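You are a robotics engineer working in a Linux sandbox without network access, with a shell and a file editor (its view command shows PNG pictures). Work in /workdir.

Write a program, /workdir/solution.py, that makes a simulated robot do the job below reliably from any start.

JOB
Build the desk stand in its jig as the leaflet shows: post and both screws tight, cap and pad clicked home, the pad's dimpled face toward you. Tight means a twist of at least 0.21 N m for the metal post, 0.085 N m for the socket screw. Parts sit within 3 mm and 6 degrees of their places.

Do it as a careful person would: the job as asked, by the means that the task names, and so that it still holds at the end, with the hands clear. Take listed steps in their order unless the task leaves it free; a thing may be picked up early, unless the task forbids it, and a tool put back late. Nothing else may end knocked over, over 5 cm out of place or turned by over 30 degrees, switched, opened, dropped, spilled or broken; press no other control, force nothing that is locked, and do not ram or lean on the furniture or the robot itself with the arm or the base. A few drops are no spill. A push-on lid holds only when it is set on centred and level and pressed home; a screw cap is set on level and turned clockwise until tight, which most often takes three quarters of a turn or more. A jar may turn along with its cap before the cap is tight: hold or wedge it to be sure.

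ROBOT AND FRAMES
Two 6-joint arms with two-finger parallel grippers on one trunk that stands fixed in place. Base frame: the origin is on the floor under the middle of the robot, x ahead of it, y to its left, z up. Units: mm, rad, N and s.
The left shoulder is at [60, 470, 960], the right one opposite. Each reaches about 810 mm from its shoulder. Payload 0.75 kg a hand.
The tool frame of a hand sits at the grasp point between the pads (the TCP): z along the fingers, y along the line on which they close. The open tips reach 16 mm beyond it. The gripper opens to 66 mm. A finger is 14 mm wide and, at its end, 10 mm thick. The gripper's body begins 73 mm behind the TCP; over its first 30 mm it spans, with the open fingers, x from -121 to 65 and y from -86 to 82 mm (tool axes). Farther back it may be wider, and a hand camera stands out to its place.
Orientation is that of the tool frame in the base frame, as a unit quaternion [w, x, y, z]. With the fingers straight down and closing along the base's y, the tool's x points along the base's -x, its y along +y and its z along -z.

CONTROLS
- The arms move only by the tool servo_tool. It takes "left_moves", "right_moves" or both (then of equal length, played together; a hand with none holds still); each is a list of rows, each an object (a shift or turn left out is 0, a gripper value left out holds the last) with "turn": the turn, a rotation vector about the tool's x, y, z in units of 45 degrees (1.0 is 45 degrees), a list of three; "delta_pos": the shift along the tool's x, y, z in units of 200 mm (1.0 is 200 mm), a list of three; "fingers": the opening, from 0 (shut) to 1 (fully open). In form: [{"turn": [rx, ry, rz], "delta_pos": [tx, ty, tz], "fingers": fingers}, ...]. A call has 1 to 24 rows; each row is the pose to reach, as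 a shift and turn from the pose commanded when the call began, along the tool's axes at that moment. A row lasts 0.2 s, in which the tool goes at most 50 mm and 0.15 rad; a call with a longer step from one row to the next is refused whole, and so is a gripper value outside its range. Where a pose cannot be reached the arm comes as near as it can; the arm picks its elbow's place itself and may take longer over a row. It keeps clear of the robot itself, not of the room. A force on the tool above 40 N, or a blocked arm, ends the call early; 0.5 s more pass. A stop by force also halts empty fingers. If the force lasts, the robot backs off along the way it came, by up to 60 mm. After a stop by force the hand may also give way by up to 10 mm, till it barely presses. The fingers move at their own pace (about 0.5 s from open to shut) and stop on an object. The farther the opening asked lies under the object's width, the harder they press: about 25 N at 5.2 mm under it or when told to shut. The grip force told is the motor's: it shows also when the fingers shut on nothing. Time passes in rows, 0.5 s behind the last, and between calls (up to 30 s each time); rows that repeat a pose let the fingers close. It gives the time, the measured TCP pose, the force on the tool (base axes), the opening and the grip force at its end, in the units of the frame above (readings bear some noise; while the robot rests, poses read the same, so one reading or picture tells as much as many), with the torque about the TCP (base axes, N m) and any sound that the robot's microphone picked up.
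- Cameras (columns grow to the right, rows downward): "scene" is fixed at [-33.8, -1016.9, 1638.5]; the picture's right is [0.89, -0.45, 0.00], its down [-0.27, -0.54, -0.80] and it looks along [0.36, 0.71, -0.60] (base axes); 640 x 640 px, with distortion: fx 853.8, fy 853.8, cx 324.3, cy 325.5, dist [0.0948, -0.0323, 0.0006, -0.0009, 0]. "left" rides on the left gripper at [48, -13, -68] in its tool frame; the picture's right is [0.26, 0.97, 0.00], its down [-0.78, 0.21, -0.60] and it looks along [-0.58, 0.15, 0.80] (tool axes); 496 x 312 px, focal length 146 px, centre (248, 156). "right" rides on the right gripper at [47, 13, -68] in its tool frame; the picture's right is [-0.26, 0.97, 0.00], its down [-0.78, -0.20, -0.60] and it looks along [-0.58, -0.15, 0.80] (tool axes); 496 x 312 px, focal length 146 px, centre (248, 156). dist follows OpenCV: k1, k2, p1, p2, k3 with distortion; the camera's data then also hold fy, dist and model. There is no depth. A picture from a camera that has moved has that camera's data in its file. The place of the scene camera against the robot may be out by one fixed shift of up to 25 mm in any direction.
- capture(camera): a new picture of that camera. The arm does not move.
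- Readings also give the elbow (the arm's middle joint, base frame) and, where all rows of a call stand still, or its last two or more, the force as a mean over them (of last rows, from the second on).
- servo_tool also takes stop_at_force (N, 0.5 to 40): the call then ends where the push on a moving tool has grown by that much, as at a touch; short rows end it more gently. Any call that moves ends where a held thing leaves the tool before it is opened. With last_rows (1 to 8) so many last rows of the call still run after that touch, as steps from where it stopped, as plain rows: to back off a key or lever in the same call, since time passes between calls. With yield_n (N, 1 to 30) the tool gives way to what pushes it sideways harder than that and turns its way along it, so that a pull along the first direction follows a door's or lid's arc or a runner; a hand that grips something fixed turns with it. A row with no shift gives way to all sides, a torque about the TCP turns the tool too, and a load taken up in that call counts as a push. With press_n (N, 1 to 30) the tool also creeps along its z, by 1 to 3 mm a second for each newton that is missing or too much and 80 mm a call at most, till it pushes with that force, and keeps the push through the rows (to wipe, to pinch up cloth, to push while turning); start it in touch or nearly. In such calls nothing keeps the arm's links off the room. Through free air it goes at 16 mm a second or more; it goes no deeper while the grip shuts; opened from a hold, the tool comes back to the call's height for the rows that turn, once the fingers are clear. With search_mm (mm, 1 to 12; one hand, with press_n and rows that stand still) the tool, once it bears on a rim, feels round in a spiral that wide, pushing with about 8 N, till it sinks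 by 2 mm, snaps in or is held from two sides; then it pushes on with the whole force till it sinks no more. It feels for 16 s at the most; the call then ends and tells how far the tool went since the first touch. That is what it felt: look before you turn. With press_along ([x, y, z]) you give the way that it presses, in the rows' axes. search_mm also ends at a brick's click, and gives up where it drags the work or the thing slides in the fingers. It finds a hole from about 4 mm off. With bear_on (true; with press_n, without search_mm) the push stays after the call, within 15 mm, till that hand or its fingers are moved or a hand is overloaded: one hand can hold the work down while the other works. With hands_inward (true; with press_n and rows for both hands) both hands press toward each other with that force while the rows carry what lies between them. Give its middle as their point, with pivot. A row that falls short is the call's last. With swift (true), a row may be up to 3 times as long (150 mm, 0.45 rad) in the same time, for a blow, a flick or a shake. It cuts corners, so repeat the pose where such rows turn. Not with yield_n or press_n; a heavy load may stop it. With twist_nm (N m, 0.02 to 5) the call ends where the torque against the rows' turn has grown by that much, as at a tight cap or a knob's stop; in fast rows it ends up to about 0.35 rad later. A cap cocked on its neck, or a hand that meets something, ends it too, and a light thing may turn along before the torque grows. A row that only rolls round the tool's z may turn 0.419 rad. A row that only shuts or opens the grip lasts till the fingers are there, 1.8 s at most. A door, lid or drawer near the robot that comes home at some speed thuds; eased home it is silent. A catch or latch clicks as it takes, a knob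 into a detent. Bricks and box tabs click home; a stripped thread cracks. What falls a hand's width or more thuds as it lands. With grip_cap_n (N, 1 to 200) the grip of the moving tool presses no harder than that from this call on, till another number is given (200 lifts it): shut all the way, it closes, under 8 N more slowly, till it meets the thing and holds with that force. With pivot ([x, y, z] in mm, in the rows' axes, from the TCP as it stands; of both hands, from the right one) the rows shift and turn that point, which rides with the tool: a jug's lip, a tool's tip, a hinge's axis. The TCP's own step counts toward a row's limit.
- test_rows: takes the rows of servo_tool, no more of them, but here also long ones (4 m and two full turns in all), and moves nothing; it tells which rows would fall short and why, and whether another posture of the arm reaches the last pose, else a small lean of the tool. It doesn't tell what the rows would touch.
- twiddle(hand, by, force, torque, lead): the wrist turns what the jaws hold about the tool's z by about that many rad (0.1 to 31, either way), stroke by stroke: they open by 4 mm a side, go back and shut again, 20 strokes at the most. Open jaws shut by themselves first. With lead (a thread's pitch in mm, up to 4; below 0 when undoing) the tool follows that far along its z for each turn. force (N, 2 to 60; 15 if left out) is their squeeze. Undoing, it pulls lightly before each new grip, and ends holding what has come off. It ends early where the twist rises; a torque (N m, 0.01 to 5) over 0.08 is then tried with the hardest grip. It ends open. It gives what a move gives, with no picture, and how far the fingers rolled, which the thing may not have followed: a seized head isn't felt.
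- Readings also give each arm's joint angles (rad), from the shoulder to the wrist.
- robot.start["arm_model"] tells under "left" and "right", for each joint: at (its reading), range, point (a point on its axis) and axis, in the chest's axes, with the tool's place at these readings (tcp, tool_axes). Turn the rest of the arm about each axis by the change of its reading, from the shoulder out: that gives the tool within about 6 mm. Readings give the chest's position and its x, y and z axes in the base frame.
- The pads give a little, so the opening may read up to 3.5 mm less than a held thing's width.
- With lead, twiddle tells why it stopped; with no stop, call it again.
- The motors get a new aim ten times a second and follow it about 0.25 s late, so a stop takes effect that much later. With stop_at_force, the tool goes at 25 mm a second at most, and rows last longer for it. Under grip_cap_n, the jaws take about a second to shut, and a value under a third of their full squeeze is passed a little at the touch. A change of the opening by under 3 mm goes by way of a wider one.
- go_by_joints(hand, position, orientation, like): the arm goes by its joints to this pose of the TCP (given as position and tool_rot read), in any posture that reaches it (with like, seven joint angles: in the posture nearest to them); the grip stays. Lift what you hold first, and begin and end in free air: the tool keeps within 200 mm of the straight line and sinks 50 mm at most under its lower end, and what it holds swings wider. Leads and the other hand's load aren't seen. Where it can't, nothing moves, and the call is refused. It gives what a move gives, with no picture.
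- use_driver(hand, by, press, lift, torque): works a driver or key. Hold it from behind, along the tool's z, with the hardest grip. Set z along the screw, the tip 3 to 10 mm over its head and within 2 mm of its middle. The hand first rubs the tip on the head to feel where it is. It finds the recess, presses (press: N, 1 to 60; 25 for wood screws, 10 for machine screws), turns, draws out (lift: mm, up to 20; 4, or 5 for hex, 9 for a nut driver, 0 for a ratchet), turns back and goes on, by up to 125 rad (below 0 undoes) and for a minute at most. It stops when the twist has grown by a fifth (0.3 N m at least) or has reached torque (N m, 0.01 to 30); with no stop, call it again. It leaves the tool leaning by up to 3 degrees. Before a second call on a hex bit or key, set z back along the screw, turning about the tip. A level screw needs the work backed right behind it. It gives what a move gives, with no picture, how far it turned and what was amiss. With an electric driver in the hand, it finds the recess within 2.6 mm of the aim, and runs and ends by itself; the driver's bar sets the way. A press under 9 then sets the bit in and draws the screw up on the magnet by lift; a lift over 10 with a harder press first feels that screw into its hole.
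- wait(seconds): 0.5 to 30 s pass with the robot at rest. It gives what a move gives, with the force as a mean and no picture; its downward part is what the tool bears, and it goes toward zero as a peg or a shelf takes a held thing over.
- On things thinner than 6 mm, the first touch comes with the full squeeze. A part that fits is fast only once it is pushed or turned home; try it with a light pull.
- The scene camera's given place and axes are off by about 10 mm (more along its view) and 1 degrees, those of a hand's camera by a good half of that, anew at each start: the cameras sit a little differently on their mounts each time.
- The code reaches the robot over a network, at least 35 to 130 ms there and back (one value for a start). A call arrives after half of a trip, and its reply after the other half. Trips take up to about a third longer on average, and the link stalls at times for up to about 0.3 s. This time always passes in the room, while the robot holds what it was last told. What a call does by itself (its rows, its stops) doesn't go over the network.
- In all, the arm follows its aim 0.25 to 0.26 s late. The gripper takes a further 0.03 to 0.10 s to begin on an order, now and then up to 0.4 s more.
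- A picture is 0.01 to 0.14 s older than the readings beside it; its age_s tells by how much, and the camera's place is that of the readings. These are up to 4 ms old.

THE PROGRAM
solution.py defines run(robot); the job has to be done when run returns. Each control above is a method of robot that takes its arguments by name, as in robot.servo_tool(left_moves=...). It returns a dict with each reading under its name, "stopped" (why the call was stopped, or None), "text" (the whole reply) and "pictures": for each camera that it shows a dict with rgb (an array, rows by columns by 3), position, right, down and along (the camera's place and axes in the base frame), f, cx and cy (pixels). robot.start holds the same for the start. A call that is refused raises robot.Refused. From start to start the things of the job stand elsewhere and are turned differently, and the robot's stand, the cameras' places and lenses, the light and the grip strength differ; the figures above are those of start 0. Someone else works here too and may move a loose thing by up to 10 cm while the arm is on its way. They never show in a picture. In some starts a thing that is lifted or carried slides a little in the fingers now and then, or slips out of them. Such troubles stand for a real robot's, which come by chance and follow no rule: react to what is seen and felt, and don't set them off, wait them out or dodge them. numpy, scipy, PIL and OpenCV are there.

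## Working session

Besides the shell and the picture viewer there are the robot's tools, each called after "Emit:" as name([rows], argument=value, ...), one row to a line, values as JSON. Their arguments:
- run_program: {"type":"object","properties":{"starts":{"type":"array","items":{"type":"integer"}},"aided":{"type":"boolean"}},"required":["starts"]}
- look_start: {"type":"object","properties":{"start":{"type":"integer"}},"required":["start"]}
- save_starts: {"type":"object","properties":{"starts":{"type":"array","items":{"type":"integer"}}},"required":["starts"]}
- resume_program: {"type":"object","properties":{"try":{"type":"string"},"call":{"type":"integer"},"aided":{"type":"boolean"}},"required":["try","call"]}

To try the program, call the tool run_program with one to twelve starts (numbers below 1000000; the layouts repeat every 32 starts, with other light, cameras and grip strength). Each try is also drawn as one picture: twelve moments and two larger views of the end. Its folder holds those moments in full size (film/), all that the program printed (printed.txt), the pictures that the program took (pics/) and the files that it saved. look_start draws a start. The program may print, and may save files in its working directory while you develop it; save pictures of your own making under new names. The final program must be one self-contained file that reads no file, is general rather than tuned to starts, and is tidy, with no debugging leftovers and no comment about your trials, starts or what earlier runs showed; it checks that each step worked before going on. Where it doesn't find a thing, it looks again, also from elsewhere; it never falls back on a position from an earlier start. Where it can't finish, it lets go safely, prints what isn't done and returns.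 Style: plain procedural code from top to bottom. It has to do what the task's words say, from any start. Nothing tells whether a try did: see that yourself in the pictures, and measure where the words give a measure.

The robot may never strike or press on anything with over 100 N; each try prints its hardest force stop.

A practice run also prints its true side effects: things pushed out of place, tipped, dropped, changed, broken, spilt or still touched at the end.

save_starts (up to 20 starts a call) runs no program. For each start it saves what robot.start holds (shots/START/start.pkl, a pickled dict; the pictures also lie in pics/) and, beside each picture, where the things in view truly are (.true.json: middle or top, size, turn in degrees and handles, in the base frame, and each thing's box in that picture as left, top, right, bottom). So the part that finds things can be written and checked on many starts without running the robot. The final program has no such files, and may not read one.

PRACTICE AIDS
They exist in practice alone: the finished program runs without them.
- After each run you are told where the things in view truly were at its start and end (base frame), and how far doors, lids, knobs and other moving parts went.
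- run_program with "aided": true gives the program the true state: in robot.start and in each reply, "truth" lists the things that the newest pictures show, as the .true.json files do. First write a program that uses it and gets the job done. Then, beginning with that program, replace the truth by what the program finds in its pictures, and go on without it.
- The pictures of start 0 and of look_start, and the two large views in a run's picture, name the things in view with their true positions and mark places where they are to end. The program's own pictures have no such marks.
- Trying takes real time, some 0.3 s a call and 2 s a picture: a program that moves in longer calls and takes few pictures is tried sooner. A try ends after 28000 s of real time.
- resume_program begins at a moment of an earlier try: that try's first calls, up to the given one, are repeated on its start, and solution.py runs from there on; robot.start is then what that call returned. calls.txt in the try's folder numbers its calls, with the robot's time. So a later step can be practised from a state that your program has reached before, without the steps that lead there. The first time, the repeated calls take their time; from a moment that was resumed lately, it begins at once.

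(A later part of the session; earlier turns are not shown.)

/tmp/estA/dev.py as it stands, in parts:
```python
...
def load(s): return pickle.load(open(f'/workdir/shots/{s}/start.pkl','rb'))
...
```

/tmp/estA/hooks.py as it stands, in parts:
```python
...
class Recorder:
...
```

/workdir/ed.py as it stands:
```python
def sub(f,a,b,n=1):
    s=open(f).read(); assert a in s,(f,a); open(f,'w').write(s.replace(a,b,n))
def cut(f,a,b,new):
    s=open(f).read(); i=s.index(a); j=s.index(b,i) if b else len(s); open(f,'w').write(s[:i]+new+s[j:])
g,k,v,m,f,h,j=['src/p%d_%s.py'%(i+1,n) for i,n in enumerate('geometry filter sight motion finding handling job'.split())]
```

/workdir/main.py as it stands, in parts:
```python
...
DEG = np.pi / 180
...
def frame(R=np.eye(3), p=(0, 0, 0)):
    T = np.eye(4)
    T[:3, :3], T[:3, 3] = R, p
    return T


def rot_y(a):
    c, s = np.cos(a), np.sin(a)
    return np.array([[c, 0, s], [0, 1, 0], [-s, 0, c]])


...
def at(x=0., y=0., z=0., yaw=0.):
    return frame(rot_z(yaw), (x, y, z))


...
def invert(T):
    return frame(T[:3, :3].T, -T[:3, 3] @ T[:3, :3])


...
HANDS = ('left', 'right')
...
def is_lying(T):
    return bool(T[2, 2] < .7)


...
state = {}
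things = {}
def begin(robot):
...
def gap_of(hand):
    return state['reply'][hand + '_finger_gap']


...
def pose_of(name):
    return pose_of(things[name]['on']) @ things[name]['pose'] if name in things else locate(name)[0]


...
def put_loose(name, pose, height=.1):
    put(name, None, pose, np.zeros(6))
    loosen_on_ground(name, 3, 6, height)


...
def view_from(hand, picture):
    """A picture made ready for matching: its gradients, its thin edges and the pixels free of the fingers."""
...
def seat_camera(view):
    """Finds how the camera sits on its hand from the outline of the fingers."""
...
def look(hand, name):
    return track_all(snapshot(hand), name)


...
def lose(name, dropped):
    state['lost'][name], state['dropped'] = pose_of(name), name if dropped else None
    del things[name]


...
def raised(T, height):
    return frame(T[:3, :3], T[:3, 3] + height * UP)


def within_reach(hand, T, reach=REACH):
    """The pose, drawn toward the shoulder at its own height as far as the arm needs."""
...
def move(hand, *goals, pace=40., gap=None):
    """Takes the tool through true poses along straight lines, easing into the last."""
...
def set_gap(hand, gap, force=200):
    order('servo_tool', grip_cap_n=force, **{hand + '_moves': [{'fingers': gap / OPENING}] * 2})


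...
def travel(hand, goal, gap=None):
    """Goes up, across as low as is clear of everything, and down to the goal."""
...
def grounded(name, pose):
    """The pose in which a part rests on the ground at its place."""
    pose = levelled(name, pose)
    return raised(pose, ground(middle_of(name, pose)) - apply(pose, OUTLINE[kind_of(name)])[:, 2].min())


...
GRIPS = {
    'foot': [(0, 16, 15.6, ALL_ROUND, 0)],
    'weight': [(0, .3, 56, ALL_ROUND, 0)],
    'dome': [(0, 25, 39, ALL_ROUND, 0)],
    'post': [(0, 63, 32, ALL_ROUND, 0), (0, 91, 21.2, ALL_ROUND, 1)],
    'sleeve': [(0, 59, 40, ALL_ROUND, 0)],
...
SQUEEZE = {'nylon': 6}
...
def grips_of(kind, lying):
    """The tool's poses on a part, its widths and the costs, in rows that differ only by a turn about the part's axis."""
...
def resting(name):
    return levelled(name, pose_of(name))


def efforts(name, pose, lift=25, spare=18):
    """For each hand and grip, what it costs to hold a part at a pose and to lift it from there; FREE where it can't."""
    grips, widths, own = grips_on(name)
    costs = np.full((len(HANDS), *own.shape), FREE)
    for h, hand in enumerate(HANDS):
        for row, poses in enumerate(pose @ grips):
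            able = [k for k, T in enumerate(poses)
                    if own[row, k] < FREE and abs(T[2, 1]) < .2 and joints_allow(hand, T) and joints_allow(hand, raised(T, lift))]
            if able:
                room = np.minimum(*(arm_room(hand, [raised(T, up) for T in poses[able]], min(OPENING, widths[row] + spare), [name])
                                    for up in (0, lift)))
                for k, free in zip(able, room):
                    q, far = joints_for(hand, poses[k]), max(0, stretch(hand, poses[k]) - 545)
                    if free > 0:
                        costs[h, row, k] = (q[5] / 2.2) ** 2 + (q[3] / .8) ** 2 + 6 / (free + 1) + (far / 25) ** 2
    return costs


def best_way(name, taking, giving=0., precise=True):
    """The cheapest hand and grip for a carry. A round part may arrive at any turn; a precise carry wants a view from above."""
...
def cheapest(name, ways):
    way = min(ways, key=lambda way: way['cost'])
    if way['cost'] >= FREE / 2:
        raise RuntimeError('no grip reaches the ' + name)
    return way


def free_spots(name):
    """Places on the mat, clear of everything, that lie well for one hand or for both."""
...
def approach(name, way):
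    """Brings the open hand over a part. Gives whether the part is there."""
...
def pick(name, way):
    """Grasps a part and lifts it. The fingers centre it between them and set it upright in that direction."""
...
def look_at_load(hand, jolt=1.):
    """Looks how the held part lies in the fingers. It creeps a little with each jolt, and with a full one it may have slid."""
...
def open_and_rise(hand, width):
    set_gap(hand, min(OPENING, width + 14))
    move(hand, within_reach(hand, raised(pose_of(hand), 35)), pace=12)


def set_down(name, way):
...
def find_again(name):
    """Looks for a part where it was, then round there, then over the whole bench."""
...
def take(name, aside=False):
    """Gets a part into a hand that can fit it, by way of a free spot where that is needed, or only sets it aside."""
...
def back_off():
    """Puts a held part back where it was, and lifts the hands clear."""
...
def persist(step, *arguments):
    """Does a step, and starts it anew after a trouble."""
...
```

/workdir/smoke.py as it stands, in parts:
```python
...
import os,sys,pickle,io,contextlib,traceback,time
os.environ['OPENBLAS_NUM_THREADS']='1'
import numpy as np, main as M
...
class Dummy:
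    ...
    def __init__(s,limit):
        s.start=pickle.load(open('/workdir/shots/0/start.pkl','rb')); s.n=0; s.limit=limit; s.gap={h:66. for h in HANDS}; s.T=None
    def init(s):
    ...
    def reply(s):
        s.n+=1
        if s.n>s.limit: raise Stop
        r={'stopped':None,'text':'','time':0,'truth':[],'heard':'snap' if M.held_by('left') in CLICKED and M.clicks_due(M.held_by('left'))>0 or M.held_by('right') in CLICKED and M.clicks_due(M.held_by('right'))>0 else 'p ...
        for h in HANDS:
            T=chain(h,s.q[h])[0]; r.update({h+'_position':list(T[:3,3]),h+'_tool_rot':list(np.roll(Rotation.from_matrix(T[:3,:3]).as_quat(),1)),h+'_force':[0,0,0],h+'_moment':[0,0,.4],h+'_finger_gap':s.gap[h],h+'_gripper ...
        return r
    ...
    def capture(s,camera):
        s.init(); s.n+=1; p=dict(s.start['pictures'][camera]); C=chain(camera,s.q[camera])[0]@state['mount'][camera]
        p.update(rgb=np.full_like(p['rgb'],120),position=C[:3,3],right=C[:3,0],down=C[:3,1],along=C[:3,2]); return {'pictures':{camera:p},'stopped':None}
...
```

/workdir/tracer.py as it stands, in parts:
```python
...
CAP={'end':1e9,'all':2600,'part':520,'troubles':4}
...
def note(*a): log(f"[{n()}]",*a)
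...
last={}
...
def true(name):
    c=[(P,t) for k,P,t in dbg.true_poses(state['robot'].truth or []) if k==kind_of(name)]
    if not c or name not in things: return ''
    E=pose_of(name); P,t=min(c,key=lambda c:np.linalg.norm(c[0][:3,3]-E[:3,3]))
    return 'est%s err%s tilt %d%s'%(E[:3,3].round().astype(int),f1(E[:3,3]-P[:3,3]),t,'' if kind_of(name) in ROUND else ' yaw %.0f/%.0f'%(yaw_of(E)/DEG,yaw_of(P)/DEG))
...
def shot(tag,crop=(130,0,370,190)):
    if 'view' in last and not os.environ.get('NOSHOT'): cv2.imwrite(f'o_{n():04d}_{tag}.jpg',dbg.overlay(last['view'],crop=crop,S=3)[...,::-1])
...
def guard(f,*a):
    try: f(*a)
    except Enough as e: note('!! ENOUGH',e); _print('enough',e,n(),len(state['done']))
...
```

```bash
cd /workdir && python - <<'E'
from ed import *
sub(h,"abs(T[2, 1]) < .2 and","abs(T[2, 1]) < .3 and")
sub(h,"+ 6 / (free + 1) + (far / 25) ** 2","+ 6 / (free + 1) + (far / 25) ** 2 + 8 * abs(poses[k, 2, 1])")
E
python build.py; cat > sol_short.py <<'E'
import sys,os,resource; os.environ['OPENBLAS_NUM_THREADS']='1'; sys.path.insert(0,'/workdir')
import main as M, hooks, numpy as np
import tracer as tr
from main import state,things,HANDS,DEG
def nylon(name,v):
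    M.SQUEEZE['nylon']=(3,6,10)[v%3]; M.GRIPS['nylon'][0]=(0,(-7,-3)[v//3],24,M.ALL_ROUND,0); M.grips_of.cache_clear()
    spot=M.free_spots(name)[2]
    way=M.cheapest(name,[dict(M.best_way(name,M.efforts(name,M.resting(name)),M.efforts(name,M.raised(s,10))),spot=M.raised(s,7 if v<3 else 3)) for s in M.free_spots(name)])
    M.approach(name,way); M.pick(name,way); a=tr.true(name); g=M.gap_of(way['hand']); F=state['reply'][way['hand']+'_gripper_force']
    M.travel(way['hand'],M.within_reach(way['hand'],M.raised(way['spot'],25)@M.at(yaw=way['turn'])@M.invert(things[name]['pose']))); M.look_at_load(way['hand']); tr.shot('nylon')
    tr.note('NYLON',M.SQUEEZE['nylon'],M.GRIPS['nylon'][0][1],'tilt',round(np.arccos(-way['grip'][2,2])/DEG),'gap',g,'F',F,a,'|',tr.true(name),'%.2f'%tr.last['s'])
    M.set_down(name,way); M.put_loose(name,M.grounded(name,M.pose_of(name))); M.look(way['hand'],name)
def flat(name):
    M.SQUEEZE['nylon']=6
    way=M.cheapest(name,[M.best_way(name,M.efforts(name,M.resting(name)))])
    M.approach(name,way); M.pick(name,way); tr.note('FLAT',tr.true(name),M.gap_of(way['hand'])); M.set_down(name,state['origin'])
def drop(name):
    M.lose(name,False); M.find_again(name)
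    way=M.cheapest(name,[M.best_way(name,M.efforts(name,M.resting(name)))]); h=way['hand']
    M.approach(name,way); M.pick(name,way)
    T=M.pose_of(h); s=-1 if T[2,2]>-.9 else 1
    M.move(h,M.within_reach(h,M.raised(T,-12)@M.frame(M.rot_y(s*.4)))); M.set_gap(h,40); M.lose(name,True); M.open_and_rise(h,40)
def raising(name):
    for _ in range(3):
        M.take(name,aside=True)
        if not M.is_lying(M.pose_of(name)): break
    M.lose(name,False); M.find_again(name); tr.note('RAISED',M.is_lying(M.pose_of(name)),tr.true(name))
def attempt(f,*a):
    tr.CAP['end']=min(state['reply']['time']+330,800)
    try: f(*a)
    except (RuntimeError,state['robot'].Refused) as e:
        tr.note('!! FAIL',f.__name__,e); print(f.__name__,e)
        try: M.back_off()
        except RuntimeError: pass
def run(robot):
    S=int(os.getcwd().split('start')[-1]) if 'start' in os.getcwd() else 0
    def f():
        R=hooks.Recorder(robot); M.begin(R)
        for hand in HANDS: M.seat_camera(M.view_from(hand,robot.start['pictures'][hand]))
        if 'start' in os.getcwd(): M.persist(M.survey)
        else:
            import pickle; s,t=pickle.load(open('/tmp/sv_039_start0.pkl','rb')); state.update(s); things.update(t); state['reply']['time']=0
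        tr.note('RSS',resource.getrusage(0).ru_maxrss/1000)
        for k in (0,1): attempt(nylon,'nylon%d'%(k+1),(2*S+k)%6)
        if S%3==0 and 'nylon2' in things: attempt(flat,'nylon2')
        attempt(drop,'screw1'); attempt(raising,'screw1')
    tr.guard(f)
E
cp sol_short.py solution.py; python smoke.py 5000 1500; grep "NYLON\|FLAT\|RAISED\|!!" /tmp/smoke/trace.txt; free -m
```

```text
raising no grip reaches the screw1
 10 s
[21] NYLON 3 -7 tilt 24 gap 24 F 25  |  0.60
[54] NYLON 6 -7 tilt 36 gap 24 F 25  |  0.60
[82] FLAT  24
[133] !! FAIL raising no grip reaches the screw1
               total        used        free      shared  buff/cache   available
Mem:            3987         383        3245          13         604        3604
Swap:              0           0           0
```

```bash
cd /workdir && tail -8 /tmp/smoke/trace.txt | cut -c1-200
```

```text
[124]   look l 
[126]   look l 
[128]   look l 
[131]   look l 
[133]   look l 
[133] seen_close screw1 True [523. 144. 756.] 60 60 60 60 60 60 60 60 60 60 60 60 60 60 60  
[133] find_again screw1   
[133] !! FAIL raising no grip reaches the screw1
```

Emit:
run_program(starts=[12,13,14,15,16,17,18,19,20,21], aided=true)

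```text
start 12: the program ran to its end; ended at 516 s after 293 calls; force stops 0; side effects: none; picture: runs/040_start12/film.png
truly, at the start (base frame, mm): foot plate middle [309.0, 89.0, 776.0], turned -147.0 degrees; steel weight middle [491.0, 230.0, 769.0], turned -120.0 degrees; steel weight middle [443.0, 148.0, 769.0], turned -120.0 degrees; base dome middle [323.0, 249.0, 766.0], turned 16.0 degrees; grip sleeve middle [640.0, 169.0, 790.0], turned 105.0 degrees; arm collar middle [284.0, -380.0, 765.0], turned 77.0 degrees; swivel arm middle [379.0, -349.0, 766.0], turned -127.0 degrees; pad holder middle [649.0, -388.0, 766.0], turned 150.0 degrees; nylon washer middle [481.0, -27.0, 767.0], turned -77.0 degrees; brass cup washer middle [500.0, -111.0, 769.0], turned -77.0 degrees; nylon washer middle [490.0, -69.0, 767.0], turned -77.0 degrees; brass cup washer middle [509.0, -153.0, 769.0], turned -77.0 degrees; metal post middle [282.0, -36.0, 805.0], turned 107.0 degrees; post cap middle [378.0, -492.0, 757.0], turned 101.0 degrees; sample charging pad middle [544.0, -403.0, 820.0], turned -91.0 degrees; socket screw middle [405.0, -109.0, 767.0], turned -2.0 degrees
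truly, at the end (base frame, mm): foot plate middle [309.0, 89.0, 776.0], turned -147.0 degrees; steel weight middle [491.0, 230.0, 769.0], turned -120.0 degrees; steel weight middle [443.0, 148.0, 769.0], turned -120.0 degrees; base dome middle [323.0, 249.0, 766.0], turned 16.0 degrees; grip sleeve middle [640.0, 169.0, 790.0], turned 105.0 degrees; arm collar middle [284.0, -380.0, 765.0], turned 77.0 degrees; swivel arm middle [379.0, -349.0, 766.0], turned -127.0 degrees; pad holder middle [649.0, -388.0, 766.0], turned 150.0 degrees; brass cup washer middle [498.0, -112.0, 769.0], turned -76.0 degrees; nylon washer middle [292.0, -304.0, 751.0], turned 29.0 degrees; brass cup washer middle [508.0, -153.0, 769.0], turned -76.0 degrees; metal post middle [282.0, -36.0, 805.0], turned 107.0 degrees; post cap middle [378.0, -492.0, 757.0], turned 101.0 degrees; sample charging pad middle [544.0, -403.0, 820.0], turned -91.0 degrees; socket screw middle [412.0, -110.0, 762.0], turned -54.0 degrees; socket screw middle [471.0, 32.0, 759.0], turned 74.0 degrees
flat the nylon2 slipped out
raising the right arm fell short

start 13: the program ran to its end; ended at 251 s after 150 calls; force stops 0; side effects: none; picture: runs/040_start13/film.png
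truly, at the start (base frame, mm): foot plate middle [373.0, 36.0, 776.0], turned -37.0 degrees; steel weight middle [516.0, 189.0, 769.0], turned -85.0 degrees; steel weight middle [525.0, 94.0, 769.0], turned -85.0 degrees; base dome middle [399.0, 222.0, 766.0], turned -2.0 degrees; grip sleeve middle [700.0, 145.0, 790.0], turned -47.0 degrees; arm collar middle [349.0, -351.0, 765.0], turned -16.0 degrees; swivel arm middle [429.0, -406.0, 766.0], turned -86.0 degrees; pad holder middle [664.0, -437.0, 766.0], turned 54.0 degrees; nylon washer middle [566.0, -20.0, 767.0], turned -92.0 degrees; brass cup washer middle [564.0, -106.0, 769.0], turned -92.0 degrees; nylon washer middle [565.0, -63.0, 767.0], turned -92.0 degrees; brass cup washer middle [563.0, -149.0, 769.0], turned -92.0 degrees; metal post middle [624.0, 118.0, 805.0], turned 28.0 degrees; post cap middle [425.0, -519.0, 757.0], turned -74.0 degrees; sample charging pad middle [577.0, -486.0, 820.0], turned -94.0 degrees; socket screw middle [354.0, -427.0, 759.0], turned 161.0 degrees
truly, at the end (base frame, mm): foot plate middle [373.0, 36.0, 776.0], turned -37.0 degrees; steel weight middle [516.0, 189.0, 769.0], turned -85.0 degrees; steel weight middle [525.0, 94.0, 769.0], turned -85.0 degrees; base dome middle [399.0, 222.0, 766.0], turned -2.0 degrees; grip sleeve middle [700.0, 145.0, 790.0], turned -47.0 degrees; arm collar middle [349.0, -351.0, 765.0], turned -16.0 degrees; swivel arm middle [429.0, -406.0, 766.0], turned -86.0 degrees; pad holder middle [664.0, -437.0, 766.0], turned 54.0 degrees; nylon washer middle [450.0, 77.0, 751.0], turned -74.0 degrees; brass cup washer middle [563.0, -106.0, 769.0], turned -91.0 degrees; nylon washer middle [451.0, 2.0, 751.0], turned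 -75.0 degrees; brass cup washer middle [562.0, -149.0, 769.0], turned -91.0 degrees; metal post middle [624.0, 118.0, 805.0], turned 28.0 degrees; post cap middle [425.0, -519.0, 757.0], turned -74.0 degrees; sample charging pad middle [577.0, -486.0, 820.0], turned -94.0 degrees; socket screw middle [354.0, -427.0, 759.0], turned 161.0 degrees
raising no grip reaches the screw1

start 14: the program ran to its end; ended at 335 s after 205 calls; force stops 0; side effects: none; picture: runs/040_start14/film.png
truly, at the start (base frame, mm): foot plate middle [399.0, 103.0, 776.0], turned -70.0 degrees; steel weight middle [530.0, 259.0, 769.0], turned -81.0 degrees; steel weight middle [545.0, 165.0, 769.0], turned -81.0 degrees; base dome middle [388.0, 231.0, 766.0], turned -88.0 degrees; grip sleeve middle [685.0, 111.0, 790.0], turned -142.0 degrees; arm collar middle [389.0, -361.0, 765.0], turned -146.0 degrees; swivel arm middle [474.0, -337.0, 766.0], turned -92.0 degrees; pad holder middle [535.0, -246.0, 766.0], turned 71.0 degrees; nylon washer middle [553.0, 44.0, 767.0], turned -97.0 degrees; brass cup washer middle [543.0, -41.0, 769.0], turned -97.0 degrees; nylon washer middle [548.0, 1.0, 767.0], turned -97.0 degrees; brass cup washer middle [537.0, -84.0, 769.0], turned -97.0 degrees; metal post middle [365.0, 312.0, 805.0], turned -91.0 degrees; post cap middle [395.0, -471.0, 757.0], turned 13.0 degrees; sample charging pad middle [600.0, -395.0, 820.0], turned -90.0 degrees; socket screw middle [618.0, 27.0, 759.0], turned 97.0 degrees
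truly, at the end (base frame, mm): foot plate middle [399.0, 103.0, 776.0], turned -70.0 degrees; steel weight middle [530.0, 259.0, 769.0], turned -81.0 degrees; steel weight middle [545.0, 165.0, 769.0], turned -81.0 degrees; base dome middle [388.0, 231.0, 766.0], turned -88.0 degrees; grip sleeve middle [685.0, 111.0, 790.0], turned -142.0 degrees; arm collar middle [389.0, -361.0, 765.0], turned -146.0 degrees; swivel arm middle [474.0, -337.0, 766.0], turned -92.0 degrees; pad holder middle [535.0, -246.0, 766.0], turned 71.0 degrees; brass cup washer middle [542.0, -41.0, 769.0], turned -97.0 degrees; brass cup washer middle [537.0, -84.0, 769.0], turned -97.0 degrees; metal post middle [365.0, 312.0, 805.0], turned -91.0 degrees; post cap middle [395.0, -471.0, 757.0], turned 13.0 degrees; sample charging pad middle [600.0, -395.0, 820.0], turned -90.0 degrees; socket screw middle [328.0, -456.0, 759.0], turned 56.0 degrees; socket screw middle [618.0, 27.0, 759.0], turned 97.0 degrees; bottom shell middle [385.0, -609.0, 771.0], turned 0.0 degrees

start 15: the program ran to its end; ended at 358 s after 228 calls; force stops 0; side effects: none; picture: runs/040_start15/film.png
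truly, at the start (base frame, mm): foot plate middle [385.0, 124.0, 776.0], turned 39.0 degrees; steel weight middle [525.0, 275.0, 769.0], turned -65.0 degrees; steel weight middle [566.0, 189.0, 769.0], turned -65.0 degrees; base dome middle [405.0, 290.0, 766.0], turned -80.0 degrees; grip sleeve middle [706.0, 227.0, 790.0], turned -151.0 degrees; arm collar middle [426.0, -376.0, 765.0], turned 27.0 degrees; swivel arm middle [578.0, -201.0, 766.0], turned 147.0 degrees; pad holder middle [734.0, -374.0, 766.0], turned 79.0 degrees; nylon washer middle [591.0, 99.0, 767.0], turned -96.0 degrees; brass cup washer middle [582.0, 13.0, 769.0], turned -96.0 degrees; nylon washer middle [587.0, 56.0, 767.0], turned -96.0 degrees; brass cup washer middle [578.0, -30.0, 769.0], turned -96.0 degrees; metal post middle [463.0, 379.0, 805.0], turned 95.0 degrees; post cap middle [317.0, -323.0, 757.0], turned -55.0 degrees; sample charging pad middle [593.0, -354.0, 820.0], turned -91.0 degrees; socket screw middle [363.0, -234.0, 759.0], turned 8.0 degrees
truly, at the end (base frame, mm): foot plate middle [385.0, 124.0, 776.0], turned 39.0 degrees; steel weight middle [525.0, 275.0, 769.0], turned -65.0 degrees; steel weight middle [566.0, 189.0, 769.0], turned -65.0 degrees; base dome middle [405.0, 290.0, 766.0], turned -80.0 degrees; grip sleeve middle [706.0, 227.0, 790.0], turned -151.0 degrees; arm collar middle [426.0, -376.0, 765.0], turned 27.0 degrees; swivel arm middle [578.0, -201.0, 766.0], turned 147.0 degrees; nylon washer middle [340.0, 219.0, 751.0], turned 91.0 degrees; brass cup washer middle [582.0, 14.0, 769.0], turned -96.0 degrees; nylon washer middle [342.0, 391.0, 751.0], turned -163.0 degrees; brass cup washer middle [578.0, -29.0, 769.0], turned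 -96.0 degrees; metal post middle [463.0, 379.0, 805.0], turned 95.0 degrees; post cap middle [317.0, -323.0, 757.0], turned -55.0 degrees; sample charging pad middle [593.0, -354.0, 820.0], turned -91.0 degrees; socket screw middle [322.0, -405.0, 759.0], turned 34.0 degrees; bottom shell middle [385.0, -559.0, 771.0], turned 0.0 degrees
flat the fingers missed the nylon2
drop the right arm fell short

start 16: the program ran to its end; ended at 408 s after 214 calls; force stops 0; side effects: none; picture: runs/040_start16/film.png
truly, at the start (base frame, mm): foot plate middle [365.0, 155.0, 776.0], turned -70.0 degrees; steel weight middle [525.0, 279.0, 769.0], turned -95.0 degrees; steel weight middle [516.0, 184.0, 769.0], turned -95.0 degrees; base dome middle [341.0, 301.0, 766.0], turned -65.0 degrees; grip sleeve middle [653.0, 266.0, 790.0], turned 4.0 degrees; arm collar middle [305.0, -275.0, 765.0], turned -87.0 degrees; swivel arm middle [424.0, -343.0, 766.0], turned 92.0 degrees; pad holder middle [343.0, -444.0, 766.0], turned -37.0 degrees; nylon washer middle [493.0, 88.0, 767.0], turned -84.0 degrees; brass cup washer middle [502.0, 3.0, 769.0], turned -84.0 degrees; nylon washer middle [498.0, 45.0, 767.0], turned -84.0 degrees; brass cup washer middle [507.0, -40.0, 769.0], turned -84.0 degrees; metal post middle [275.0, 43.0, 805.0], turned 35.0 degrees; post cap middle [480.0, -202.0, 757.0], turned 30.0 degrees; sample charging pad middle [550.0, -345.0, 820.0], turned -90.0 degrees; socket screw middle [583.0, 225.0, 759.0], turned 3.0 degrees
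truly, at the end (base frame, mm): foot plate middle [365.0, 155.0, 776.0], turned -70.0 degrees; steel weight middle [525.0, 279.0, 769.0], turned -95.0 degrees; steel weight middle [516.0, 184.0, 769.0], turned -95.0 degrees; base dome middle [341.0, 301.0, 766.0], turned -65.0 degrees; grip sleeve middle [653.0, 266.0, 790.0], turned 4.0 degrees; arm collar middle [305.0, -275.0, 765.0], turned -87.0 degrees; swivel arm middle [424.0, -343.0, 766.0], turned 92.0 degrees; nylon washer middle [287.0, 222.0, 751.0], turned -90.0 degrees; brass cup washer middle [502.0, 3.0, 769.0], turned -83.0 degrees; nylon washer middle [285.0, 179.0, 751.0], turned -90.0 degrees; brass cup washer middle [507.0, -40.0, 769.0], turned -83.0 degrees; metal post middle [275.0, 43.0, 805.0], turned 35.0 degrees; post cap middle [480.0, -202.0, 757.0], turned 30.0 degrees; sample charging pad middle [550.0, -345.0, 820.0], turned -90.0 degrees; socket screw middle [583.0, 225.0, 759.0], turned 3.0 degrees; socket screw middle [559.0, -105.0, 754.0], turned -49.0 degrees
drop no grip reaches the screw1
raising no grip reaches the screw1

start 17: the program ran to its end; ended at 420 s after 208 calls; force stops 0; side effects: none; picture: runs/040_start17/film.png
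truly, at the start (base frame, mm): foot plate middle [369.0, 82.0, 776.0], turned -176.0 degrees; steel weight middle [519.0, 196.0, 769.0], turned -88.0 degrees; steel weight middle [522.0, 101.0, 769.0], turned -88.0 degrees; base dome middle [386.0, 212.0, 766.0], turned 173.0 degrees; grip sleeve middle [616.0, 188.0, 790.0], turned 170.0 degrees; arm collar middle [324.0, -362.0, 765.0], turned 49.0 degrees; swivel arm middle [450.0, -306.0, 766.0], turned -161.0 degrees; pad holder middle [391.0, -499.0, 766.0], turned 116.0 degrees; nylon washer middle [546.0, 0.0, 767.0], turned -91.0 degrees; brass cup washer middle [545.0, -86.0, 769.0], turned -91.0 degrees; nylon washer middle [546.0, -43.0, 767.0], turned -91.0 degrees; brass cup washer middle [544.0, -129.0, 769.0], turned -91.0 degrees; metal post middle [440.0, -11.0, 805.0], turned 29.0 degrees; post cap middle [308.0, -523.0, 757.0], turned -68.0 degrees; sample charging pad middle [541.0, -454.0, 820.0], turned -95.0 degrees; socket screw middle [299.0, 59.0, 759.0], turned 126.0 degrees
truly, at the end (base frame, mm): foot plate middle [369.0, 82.0, 776.0], turned -176.0 degrees; steel weight middle [519.0, 196.0, 769.0], turned -88.0 degrees; base dome middle [386.0, 212.0, 766.0], turned 173.0 degrees; grip sleeve middle [616.0, 188.0, 790.0], turned 170.0 degrees; arm collar middle [324.0, -362.0, 765.0], turned 49.0 degrees; swivel arm middle [450.0, -306.0, 766.0], turned -161.0 degrees; pad holder middle [391.0, -499.0, 766.0], turned 116.0 degrees; nylon washer middle [285.0, 291.0, 751.0], turned 88.0 degrees; brass cup washer middle [544.0, -86.0, 769.0], turned -90.0 degrees; nylon washer middle [322.0, -453.0, 751.0], turned 30.0 degrees; brass cup washer middle [544.0, -129.0, 769.0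], turned -90.0 degrees; metal post middle [440.0, -11.0, 805.0], turned 29.0 degrees; post cap middle [308.0, -523.0, 757.0], turned -68.0 degrees; sample charging pad middle [541.0, -454.0, 820.0], turned -95.0 degrees; socket screw middle [309.0, 81.0, 754.0], turned -105.0 degrees; socket screw middle [304.0, -259.0, 767.0], turned -155.0 degrees
raising the fingers missed the screw1

start 18: the program ran to its end; ended at 338 s after 201 calls; force stops 0; side effects: none; picture: runs/040_start18/film.png
truly, at the start (base frame, mm): foot plate middle [367.0, 81.0, 776.0], turned 121.0 degrees; steel weight middle [517.0, 227.0, 769.0], turned -90.0 degrees; steel weight middle [517.0, 132.0, 769.0], turned -90.0 degrees; base dome middle [398.0, 276.0, 766.0], turned -135.0 degrees; grip sleeve middle [565.0, 313.0, 790.0], turned -169.0 degrees; arm collar middle [352.0, -315.0, 765.0], turned 51.0 degrees; swivel arm middle [452.0, -435.0, 766.0], turned 96.0 degrees; pad holder middle [671.0, -385.0, 766.0], turned 56.0 degrees; nylon washer middle [524.0, 17.0, 767.0], turned -77.0 degrees; brass cup washer middle [543.0, -67.0, 769.0], turned -77.0 degrees; nylon washer middle [533.0, -25.0, 767.0], turned -77.0 degrees; brass cup washer middle [552.0, -109.0, 769.0], turned -77.0 degrees; metal post middle [640.0, 217.0, 805.0], turned -23.0 degrees; post cap middle [378.0, -488.0, 757.0], turned 16.0 degrees; sample charging pad middle [592.0, -398.0, 820.0], turned -86.0 degrees; socket screw middle [398.0, -116.0, 767.0], turned -173.0 degrees
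truly, at the end (base frame, mm): foot plate middle [367.0, 81.0, 776.0], turned 121.0 degrees; steel weight middle [517.0, 227.0, 769.0], turned -90.0 degrees; steel weight middle [517.0, 132.0, 769.0], turned -90.0 degrees; base dome middle [398.0, 276.0, 766.0], turned -135.0 degrees; grip sleeve middle [565.0, 313.0, 790.0], turned -169.0 degrees; arm collar middle [352.0, -315.0, 765.0], turned 51.0 degrees; swivel arm middle [452.0, -435.0, 766.0], turned 96.0 degrees; pad holder middle [671.0, -385.0, 766.0], turned 56.0 degrees; nylon washer middle [526.0, 17.0, 767.0], turned -78.0 degrees; brass cup washer middle [544.0, -67.0, 769.0], turned -78.0 degrees; nylon washer middle [346.0, -407.0, 751.0], turned 59.0 degrees; brass cup washer middle [553.0, -109.0, 769.0], turned -78.0 degrees; metal post middle [640.0, 217.0, 805.0], turned -23.0 degrees; post cap middle [378.0, -488.0, 757.0], turned 16.0 degrees; sample charging pad middle [592.0, -398.0, 820.0], turned -86.0 degrees; socket screw middle [489.0, 73.0, 759.0], turned -39.0 degrees
nylon the fingers missed the nylon1

start 19: the program ran to its end; ended at 346 s after 215 calls; force stops 1, the hardest at 45 N; side effects: none; picture: runs/040_start19/film.png
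truly, at the start (base frame, mm): foot plate middle [331.0, 141.0, 776.0], turned 92.0 degrees; steel weight middle [442.0, 209.0, 769.0], turned -80.0 degrees; steel weight middle [459.0, 116.0, 769.0], turned -80.0 degrees; base dome middle [662.0, 180.0, 766.0], turned 92.0 degrees; grip sleeve middle [557.0, 161.0, 790.0], turned -9.0 degrees; arm collar middle [518.0, -290.0, 765.0], turned -118.0 degrees; swivel arm middle [288.0, -380.0, 766.0], turned -89.0 degrees; pad holder middle [414.0, -507.0, 766.0], turned -96.0 degrees; nylon washer middle [531.0, 30.0, 767.0], turned -86.0 degrees; brass cup washer middle [538.0, -56.0, 769.0], turned -86.0 degrees; nylon washer middle [535.0, -13.0, 767.0], turned -86.0 degrees; brass cup washer middle [541.0, -99.0, 769.0], turned -86.0 degrees; metal post middle [279.0, -110.0, 805.0], turned 163.0 degrees; post cap middle [393.0, -386.0, 757.0], turned -11.0 degrees; sample charging pad middle [550.0, -445.0, 820.0], turned -90.0 degrees; socket screw middle [332.0, -90.0, 767.0], turned 77.0 degrees
truly, at the end (base frame, mm): foot plate middle [331.0, 141.0, 776.0], turned 92.0 degrees; steel weight middle [442.0, 209.0, 769.0], turned -80.0 degrees; steel weight middle [459.0, 116.0, 769.0], turned -80.0 degrees; base dome middle [662.0, 180.0, 766.0], turned 92.0 degrees; grip sleeve middle [557.0, 161.0, 790.0], turned -9.0 degrees; arm collar middle [518.0, -290.0, 765.0], turned -118.0 degrees; swivel arm middle [288.0, -380.0, 766.0], turned -89.0 degrees; pad holder middle [414.0, -507.0, 766.0], turned -96.0 degrees; nylon washer middle [321.0, 247.0, 751.0], turned 74.0 degrees; brass cup washer middle [536.0, -55.0, 769.0], turned -85.0 degrees; nylon washer middle [531.0, -11.0, 767.0], turned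 -85.0 degrees; brass cup washer middle [540.0, -98.0, 769.0], turned -85.0 degrees; metal post middle [279.0, -110.0, 805.0], turned 163.0 degrees; post cap middle [393.0, -386.0, 757.0], turned -11.0 degrees; sample charging pad middle [550.0, -445.0, 820.0], turned -90.0 degrees; socket screw middle [332.0, -85.0, 762.0], turned 126.0 degrees
nylon an arm was stopped
raising it found no way there; nothing moved

start 20: the program ran to its end; ended at 446 s after 248 calls; force stops 0; side effects: none; picture: runs/040_start20/film.png
truly, at the start (base frame, mm): foot plate middle [356.0, 104.0, 776.0], turned 0.0 degrees; steel weight middle [522.0, 242.0, 769.0], turned -88.0 degrees; steel weight middle [525.0, 147.0, 769.0], turned -88.0 degrees; base dome middle [324.0, 241.0, 766.0], turned -98.0 degrees; grip sleeve middle [657.0, 214.0, 790.0], turned 80.0 degrees; arm collar middle [330.0, -341.0, 765.0], turned -79.0 degrees; swivel arm middle [389.0, -397.0, 766.0], turned -93.0 degrees; pad holder middle [462.0, -265.0, 766.0], turned 34.0 degrees; nylon washer middle [534.0, 48.0, 767.0], turned -97.0 degrees; brass cup washer middle [523.0, -37.0, 769.0], turned -97.0 degrees; nylon washer middle [528.0, 5.0, 767.0], turned -97.0 degrees; brass cup washer middle [517.0, -80.0, 769.0], turned -97.0 degrees; metal post middle [655.0, 132.0, 805.0], turned 111.0 degrees; post cap middle [300.0, -476.0, 757.0], turned -177.0 degrees; sample charging pad middle [532.0, -419.0, 820.0], turned -87.0 degrees; socket screw middle [567.0, -227.0, 759.0], turned -82.0 degrees
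truly, at the end (base frame, mm): foot plate middle [356.0, 104.0, 776.0], turned 0.0 degrees; steel weight middle [522.0, 242.0, 769.0], turned -88.0 degrees; steel weight middle [525.0, 147.0, 769.0], turned -88.0 degrees; base dome middle [324.0, 241.0, 766.0], turned -98.0 degrees; grip sleeve middle [657.0, 214.0, 790.0], turned 80.0 degrees; arm collar middle [330.0, -341.0, 765.0], turned -79.0 degrees; swivel arm middle [389.0, -397.0, 766.0], turned -93.0 degrees; pad holder middle [462.0, -265.0, 766.0], turned 34.0 degrees; nylon washer middle [288.0, 353.0, 751.0], turned 120.0 degrees; brass cup washer middle [521.0, -38.0, 769.0], turned -97.0 degrees; nylon washer middle [279.0, -399.0, 751.0], turned 60.0 degrees; brass cup washer middle [516.0, -81.0, 769.0], turned -97.0 degrees; metal post middle [655.0, 132.0, 805.0], turned 111.0 degrees; post cap middle [300.0, -476.0, 757.0], turned -177.0 degrees; sample charging pad middle [532.0, -419.0, 820.0], turned -87.0 degrees; socket screw middle [567.0, -227.0, 759.0], turned -82.0 degrees
raising the screw1 is not to be seen

start 21: the program ran to its end; ended at 308 s after 201 calls; force stops 0; side effects: none; picture: runs/040_start21/film.png
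truly, at the start (base frame, mm): foot plate middle [350.0, 236.0, 776.0], turned -79.0 degrees; steel weight middle [492.0, 329.0, 769.0], turned -91.0 degrees; steel weight middle [490.0, 234.0, 769.0], turned -91.0 degrees; base dome middle [374.0, 389.0, 766.0], turned 72.0 degrees; grip sleeve middle [625.0, 396.0, 790.0], turned -42.0 degrees; arm collar middle [283.0, -145.0, 765.0], turned 76.0 degrees; swivel arm middle [412.0, -236.0, 766.0], turned 96.0 degrees; pad holder middle [332.0, -394.0, 766.0], turned -130.0 degrees; nylon washer middle [517.0, 91.0, 767.0], turned -92.0 degrees; brass cup washer middle [514.0, 5.0, 769.0], turned -92.0 degrees; nylon washer middle [515.0, 48.0, 767.0], turned -92.0 degrees; brass cup washer middle [512.0, -38.0, 769.0], turned -92.0 degrees; metal post middle [452.0, 155.0, 805.0], turned 92.0 degrees; post cap middle [309.0, -276.0, 757.0], turned -96.0 degrees; sample charging pad middle [559.0, -329.0, 820.0], turned -83.0 degrees; socket screw middle [361.0, 62.0, 767.0], turned 21.0 degrees
truly, at the end (base frame, mm): foot plate middle [350.0, 236.0, 776.0], turned -79.0 degrees; steel weight middle [492.0, 329.0, 769.0], turned -91.0 degrees; steel weight middle [490.0, 234.0, 769.0], turned -91.0 degrees; base dome middle [374.0, 389.0, 766.0], turned 72.0 degrees; grip sleeve middle [625.0, 396.0, 790.0], turned -42.0 degrees; arm collar middle [283.0, -145.0, 765.0], turned 76.0 degrees; swivel arm middle [412.0, -236.0, 766.0], turned 96.0 degrees; pad holder middle [332.0, -394.0, 766.0], turned -130.0 degrees; nylon washer middle [297.0, 155.0, 762.0], turned 121.0 degrees; brass cup washer middle [514.0, 5.0, 769.0], turned -92.0 degrees; nylon washer middle [282.0, 177.0, 751.0], turned 164.0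 degrees; brass cup washer middle [512.0, -38.0, 769.0], turned -92.0 degrees; metal post middle [452.0, 155.0, 805.0], turned 92.0 degrees; post cap middle [309.0, -276.0, 757.0], turned -96.0 degrees; sample charging pad middle [559.0, -329.0, 820.0], turned -83.0 degrees; socket screw middle [361.0, 62.0, 767.0], turned 21.0 degrees
nylon the nylon1 slipped out
raising the fingers missed the screw1
```

```bash
cd /workdir; for s in 12 13 14 15 16 17 18 19 20 21; do echo "== $s"; grep "RSS\|NYLON\|FLAT\|RAISED\|!!\|CK surv" runs/040_start$s/trace.txt | cut -c1-190; done
```

```text
== 12
[52] CK survey 84 189
[52] RSS 269.312
[73] NYLON 3 -7 tilt 24 gap 23.2 F 3.6 est[479 -26 794] err(-1.6 0.9 1.7) tilt 0 | est[ 294 -451  782] err(0.6 -1.1 0.4) tilt 1 0.73
[104] NYLON 6 -7 tilt 12 gap 22.6 F 8.3 est[488 -69 793] err(0.2 1.1 3.1) tilt 10 | est[ 291 -298  782] err(0.3 -0.1 2.1) tilt 10 0.71
[133] !! FAIL flat the nylon2 slipped out
[278] !! FAIL raising the right arm fell short
== 13
[52] CK survey 84 207
[52] RSS 273.264
[78] NYLON 10 -7 tilt 36 gap 22.6 F 9.3 est[568 -23 790] err(2.0 -3.2 -0.3) tilt 0 | est[454  73 782] err(4.5 -3.4 1.1) tilt 3 0.68
[109] NYLON 3 -3 tilt 24 gap 23.1 F 3.9 est[566 -66 792] err(2.9 -2.7 2.1) tilt 6 | est[455   0 776] err(4.1 -1.8 1.5) tilt 6 0.63
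[150] !! FAIL raising no grip reaches the screw1
== 14
[52] CK survey 81 171
[52] RSS 273.66
[81] NYLON 6 -3 tilt 24 gap 23.0 F 5.6 est[550  52 791] err(-1.6 9.0 1.1) tilt 3 | est[338 147 778] err(-3.7 7.0 1.9) tilt 3 0.70
[124] NYLON 10 -3 tilt 36 gap 22.8 F 8.5 est[546  10 791] err(0.2 8.6 0.4) tilt 4 | est[322 390 778] err(-10.8 2.8 1.2) tilt 4 0.68
[205] RAISED False est[ 335 -451  750] err(6.8 4.9 -0.0) tilt 0
== 15
[52] CK survey 81 201
[52] RSS 271.124
[72] NYLON 3 -7 tilt 24 gap 23.0 F 4.0 est[592  97 793] err(-0.5 -2.4 2.1) tilt 7 | est[337 224 782] err(-2.4 5.5 -0.0) tilt 7 0.63
[112] NYLON 6 -7 tilt 36 gap 23.0 F 4.4 est[586  56 790] err(-1.0 -2.0 0.2) tilt 1 | est[337 390 783] err(-6.9 -2.0 -1.0) tilt 2 0.68
[152] !! FAIL flat the fingers missed the nylon2
[178] !! FAIL drop the right arm fell short
[228] RAISED False est[ 319 -406  750] err(-2.8 -0.7 -0.0) tilt 0
== 16
[52] CK survey 80 161
[52] RSS 274.72
[70] NYLON 10 -7 tilt 6 gap 22.8 F 9.4 est[496  89 793] err(3.0 2.2 1.2) tilt 6 | est[292 224 783] err(2.0 4.9 1.1) tilt 6 0.52
[108] NYLON 3 -3 tilt 18 gap 23.0 F 3.9 est[501  47 793] err(3.3 1.7 3.7) tilt 10 | est[291 178 779] err(4.8 2.2 3.3) tilt 9 0.54
[206] !! FAIL drop no grip reaches the screw1
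[212] !! FAIL raising no grip reaches the screw1
== 17
[52] CK survey 84 209
[52] RSS 270.072
[67] NYLON 6 -3 tilt 36 gap 23.0 F 6.7 est[543   6 790] err(-2.8 6.3 -0.0) tilt 2 | est[276 299 778] err(-9.3 7.4 2.9) tilt 2 0.74
[102] NYLON 10 -3 tilt 24 gap 23.4 F 7.5 est[546 -36 796] err(-1.5 5.9 2.3) tilt 1 | est[ 322 -449  776] err(1.2 3.2 1.8) tilt 2 0.63
[208] !! FAIL raising the fingers missed the screw1
== 18
[52] CK survey 80 188
[52] RSS 270.792
[72] !! FAIL nylon the fingers missed the nylon1
[90] NYLON 6 -7 tilt 24 gap 23.1 F 5.4 est[522 -16 794] err(-13.7 9.0 0.7) tilt 0 | est[ 340 -404  783] err(-7.9 5.3 0.4) tilt 1 0.68
[114] FLAT est[ 342 -403  776] err(-7.3 5.4 0.3) tilt 0 23.1
[201] RAISED False est[ 333 -450  750] err(-3.9 5.8 -0.0) tilt 0
== 19
[52] CK survey 80 187
[52] RSS 271.668
[76] NYLON 10 -7 tilt 24 gap 23.2 F 8.0 est[534  35 794] err(2.1 4.5 1.5) tilt 6 | est[324 254 782] err(0.5 6.6 1.1) tilt 6 0.66
[111] NYLON 3 -3 tilt 36 gap 24.0 F 2.8 est[536  -8 794] err(3.5 4.2 3.4) tilt 8 | est[ 341 -451  778] err(5.7 -0.1 4.1) tilt 6 0.65
[119] !! FAIL nylon an arm was stopped
[200] !! FAIL raising it found no way there; nothing moved
== 20
[52] CK survey 79 166
[52] RSS 270.66
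[78] NYLON 6 -3 tilt 24 gap 23.8 F 7.6 est[529  49 791] err(-5.3 0.3 0.4) tilt 2 | est[278 358 779] err(-10.6 6.6 -2.0) tilt 2 0.72
[116] NYLON 10 -3 tilt 36 gap 22.9 F 9.1 est[523   5 794] err(-4.2 -0.0 2.5) tilt 3 | est[ 277 -405  779] err(-2.6 -3.5 2.3) tilt 4 0.70
[248] !! FAIL raising the screw1 is not to be seen
== 21
[52] CK survey 79 203
[52] RSS 272.132
[75] NYLON 3 -7 tilt 12 gap 22.7 F 4.0 est[513  96 792] err(-3.6 5.0 2.7) tilt 12 | est[291 161 782] err(-5.0 5.7 3.1) tilt 20 0.61
[78] !! FAIL nylon the nylon1 slipped out
[105] NYLON 6 -7 tilt 18 gap 23.2 F 6.2 est[513  51 793] err(-3.2 3.8 1.3) tilt 1 | est[291 162 782] err(-4.0 5.0 -0.0) tilt 1 0.48
[134] FLAT est[284 182 776] err(-3.5 3.6 0.1) tilt 180 23.1
[201] !! FAIL raising the fingers missed the screw1
```

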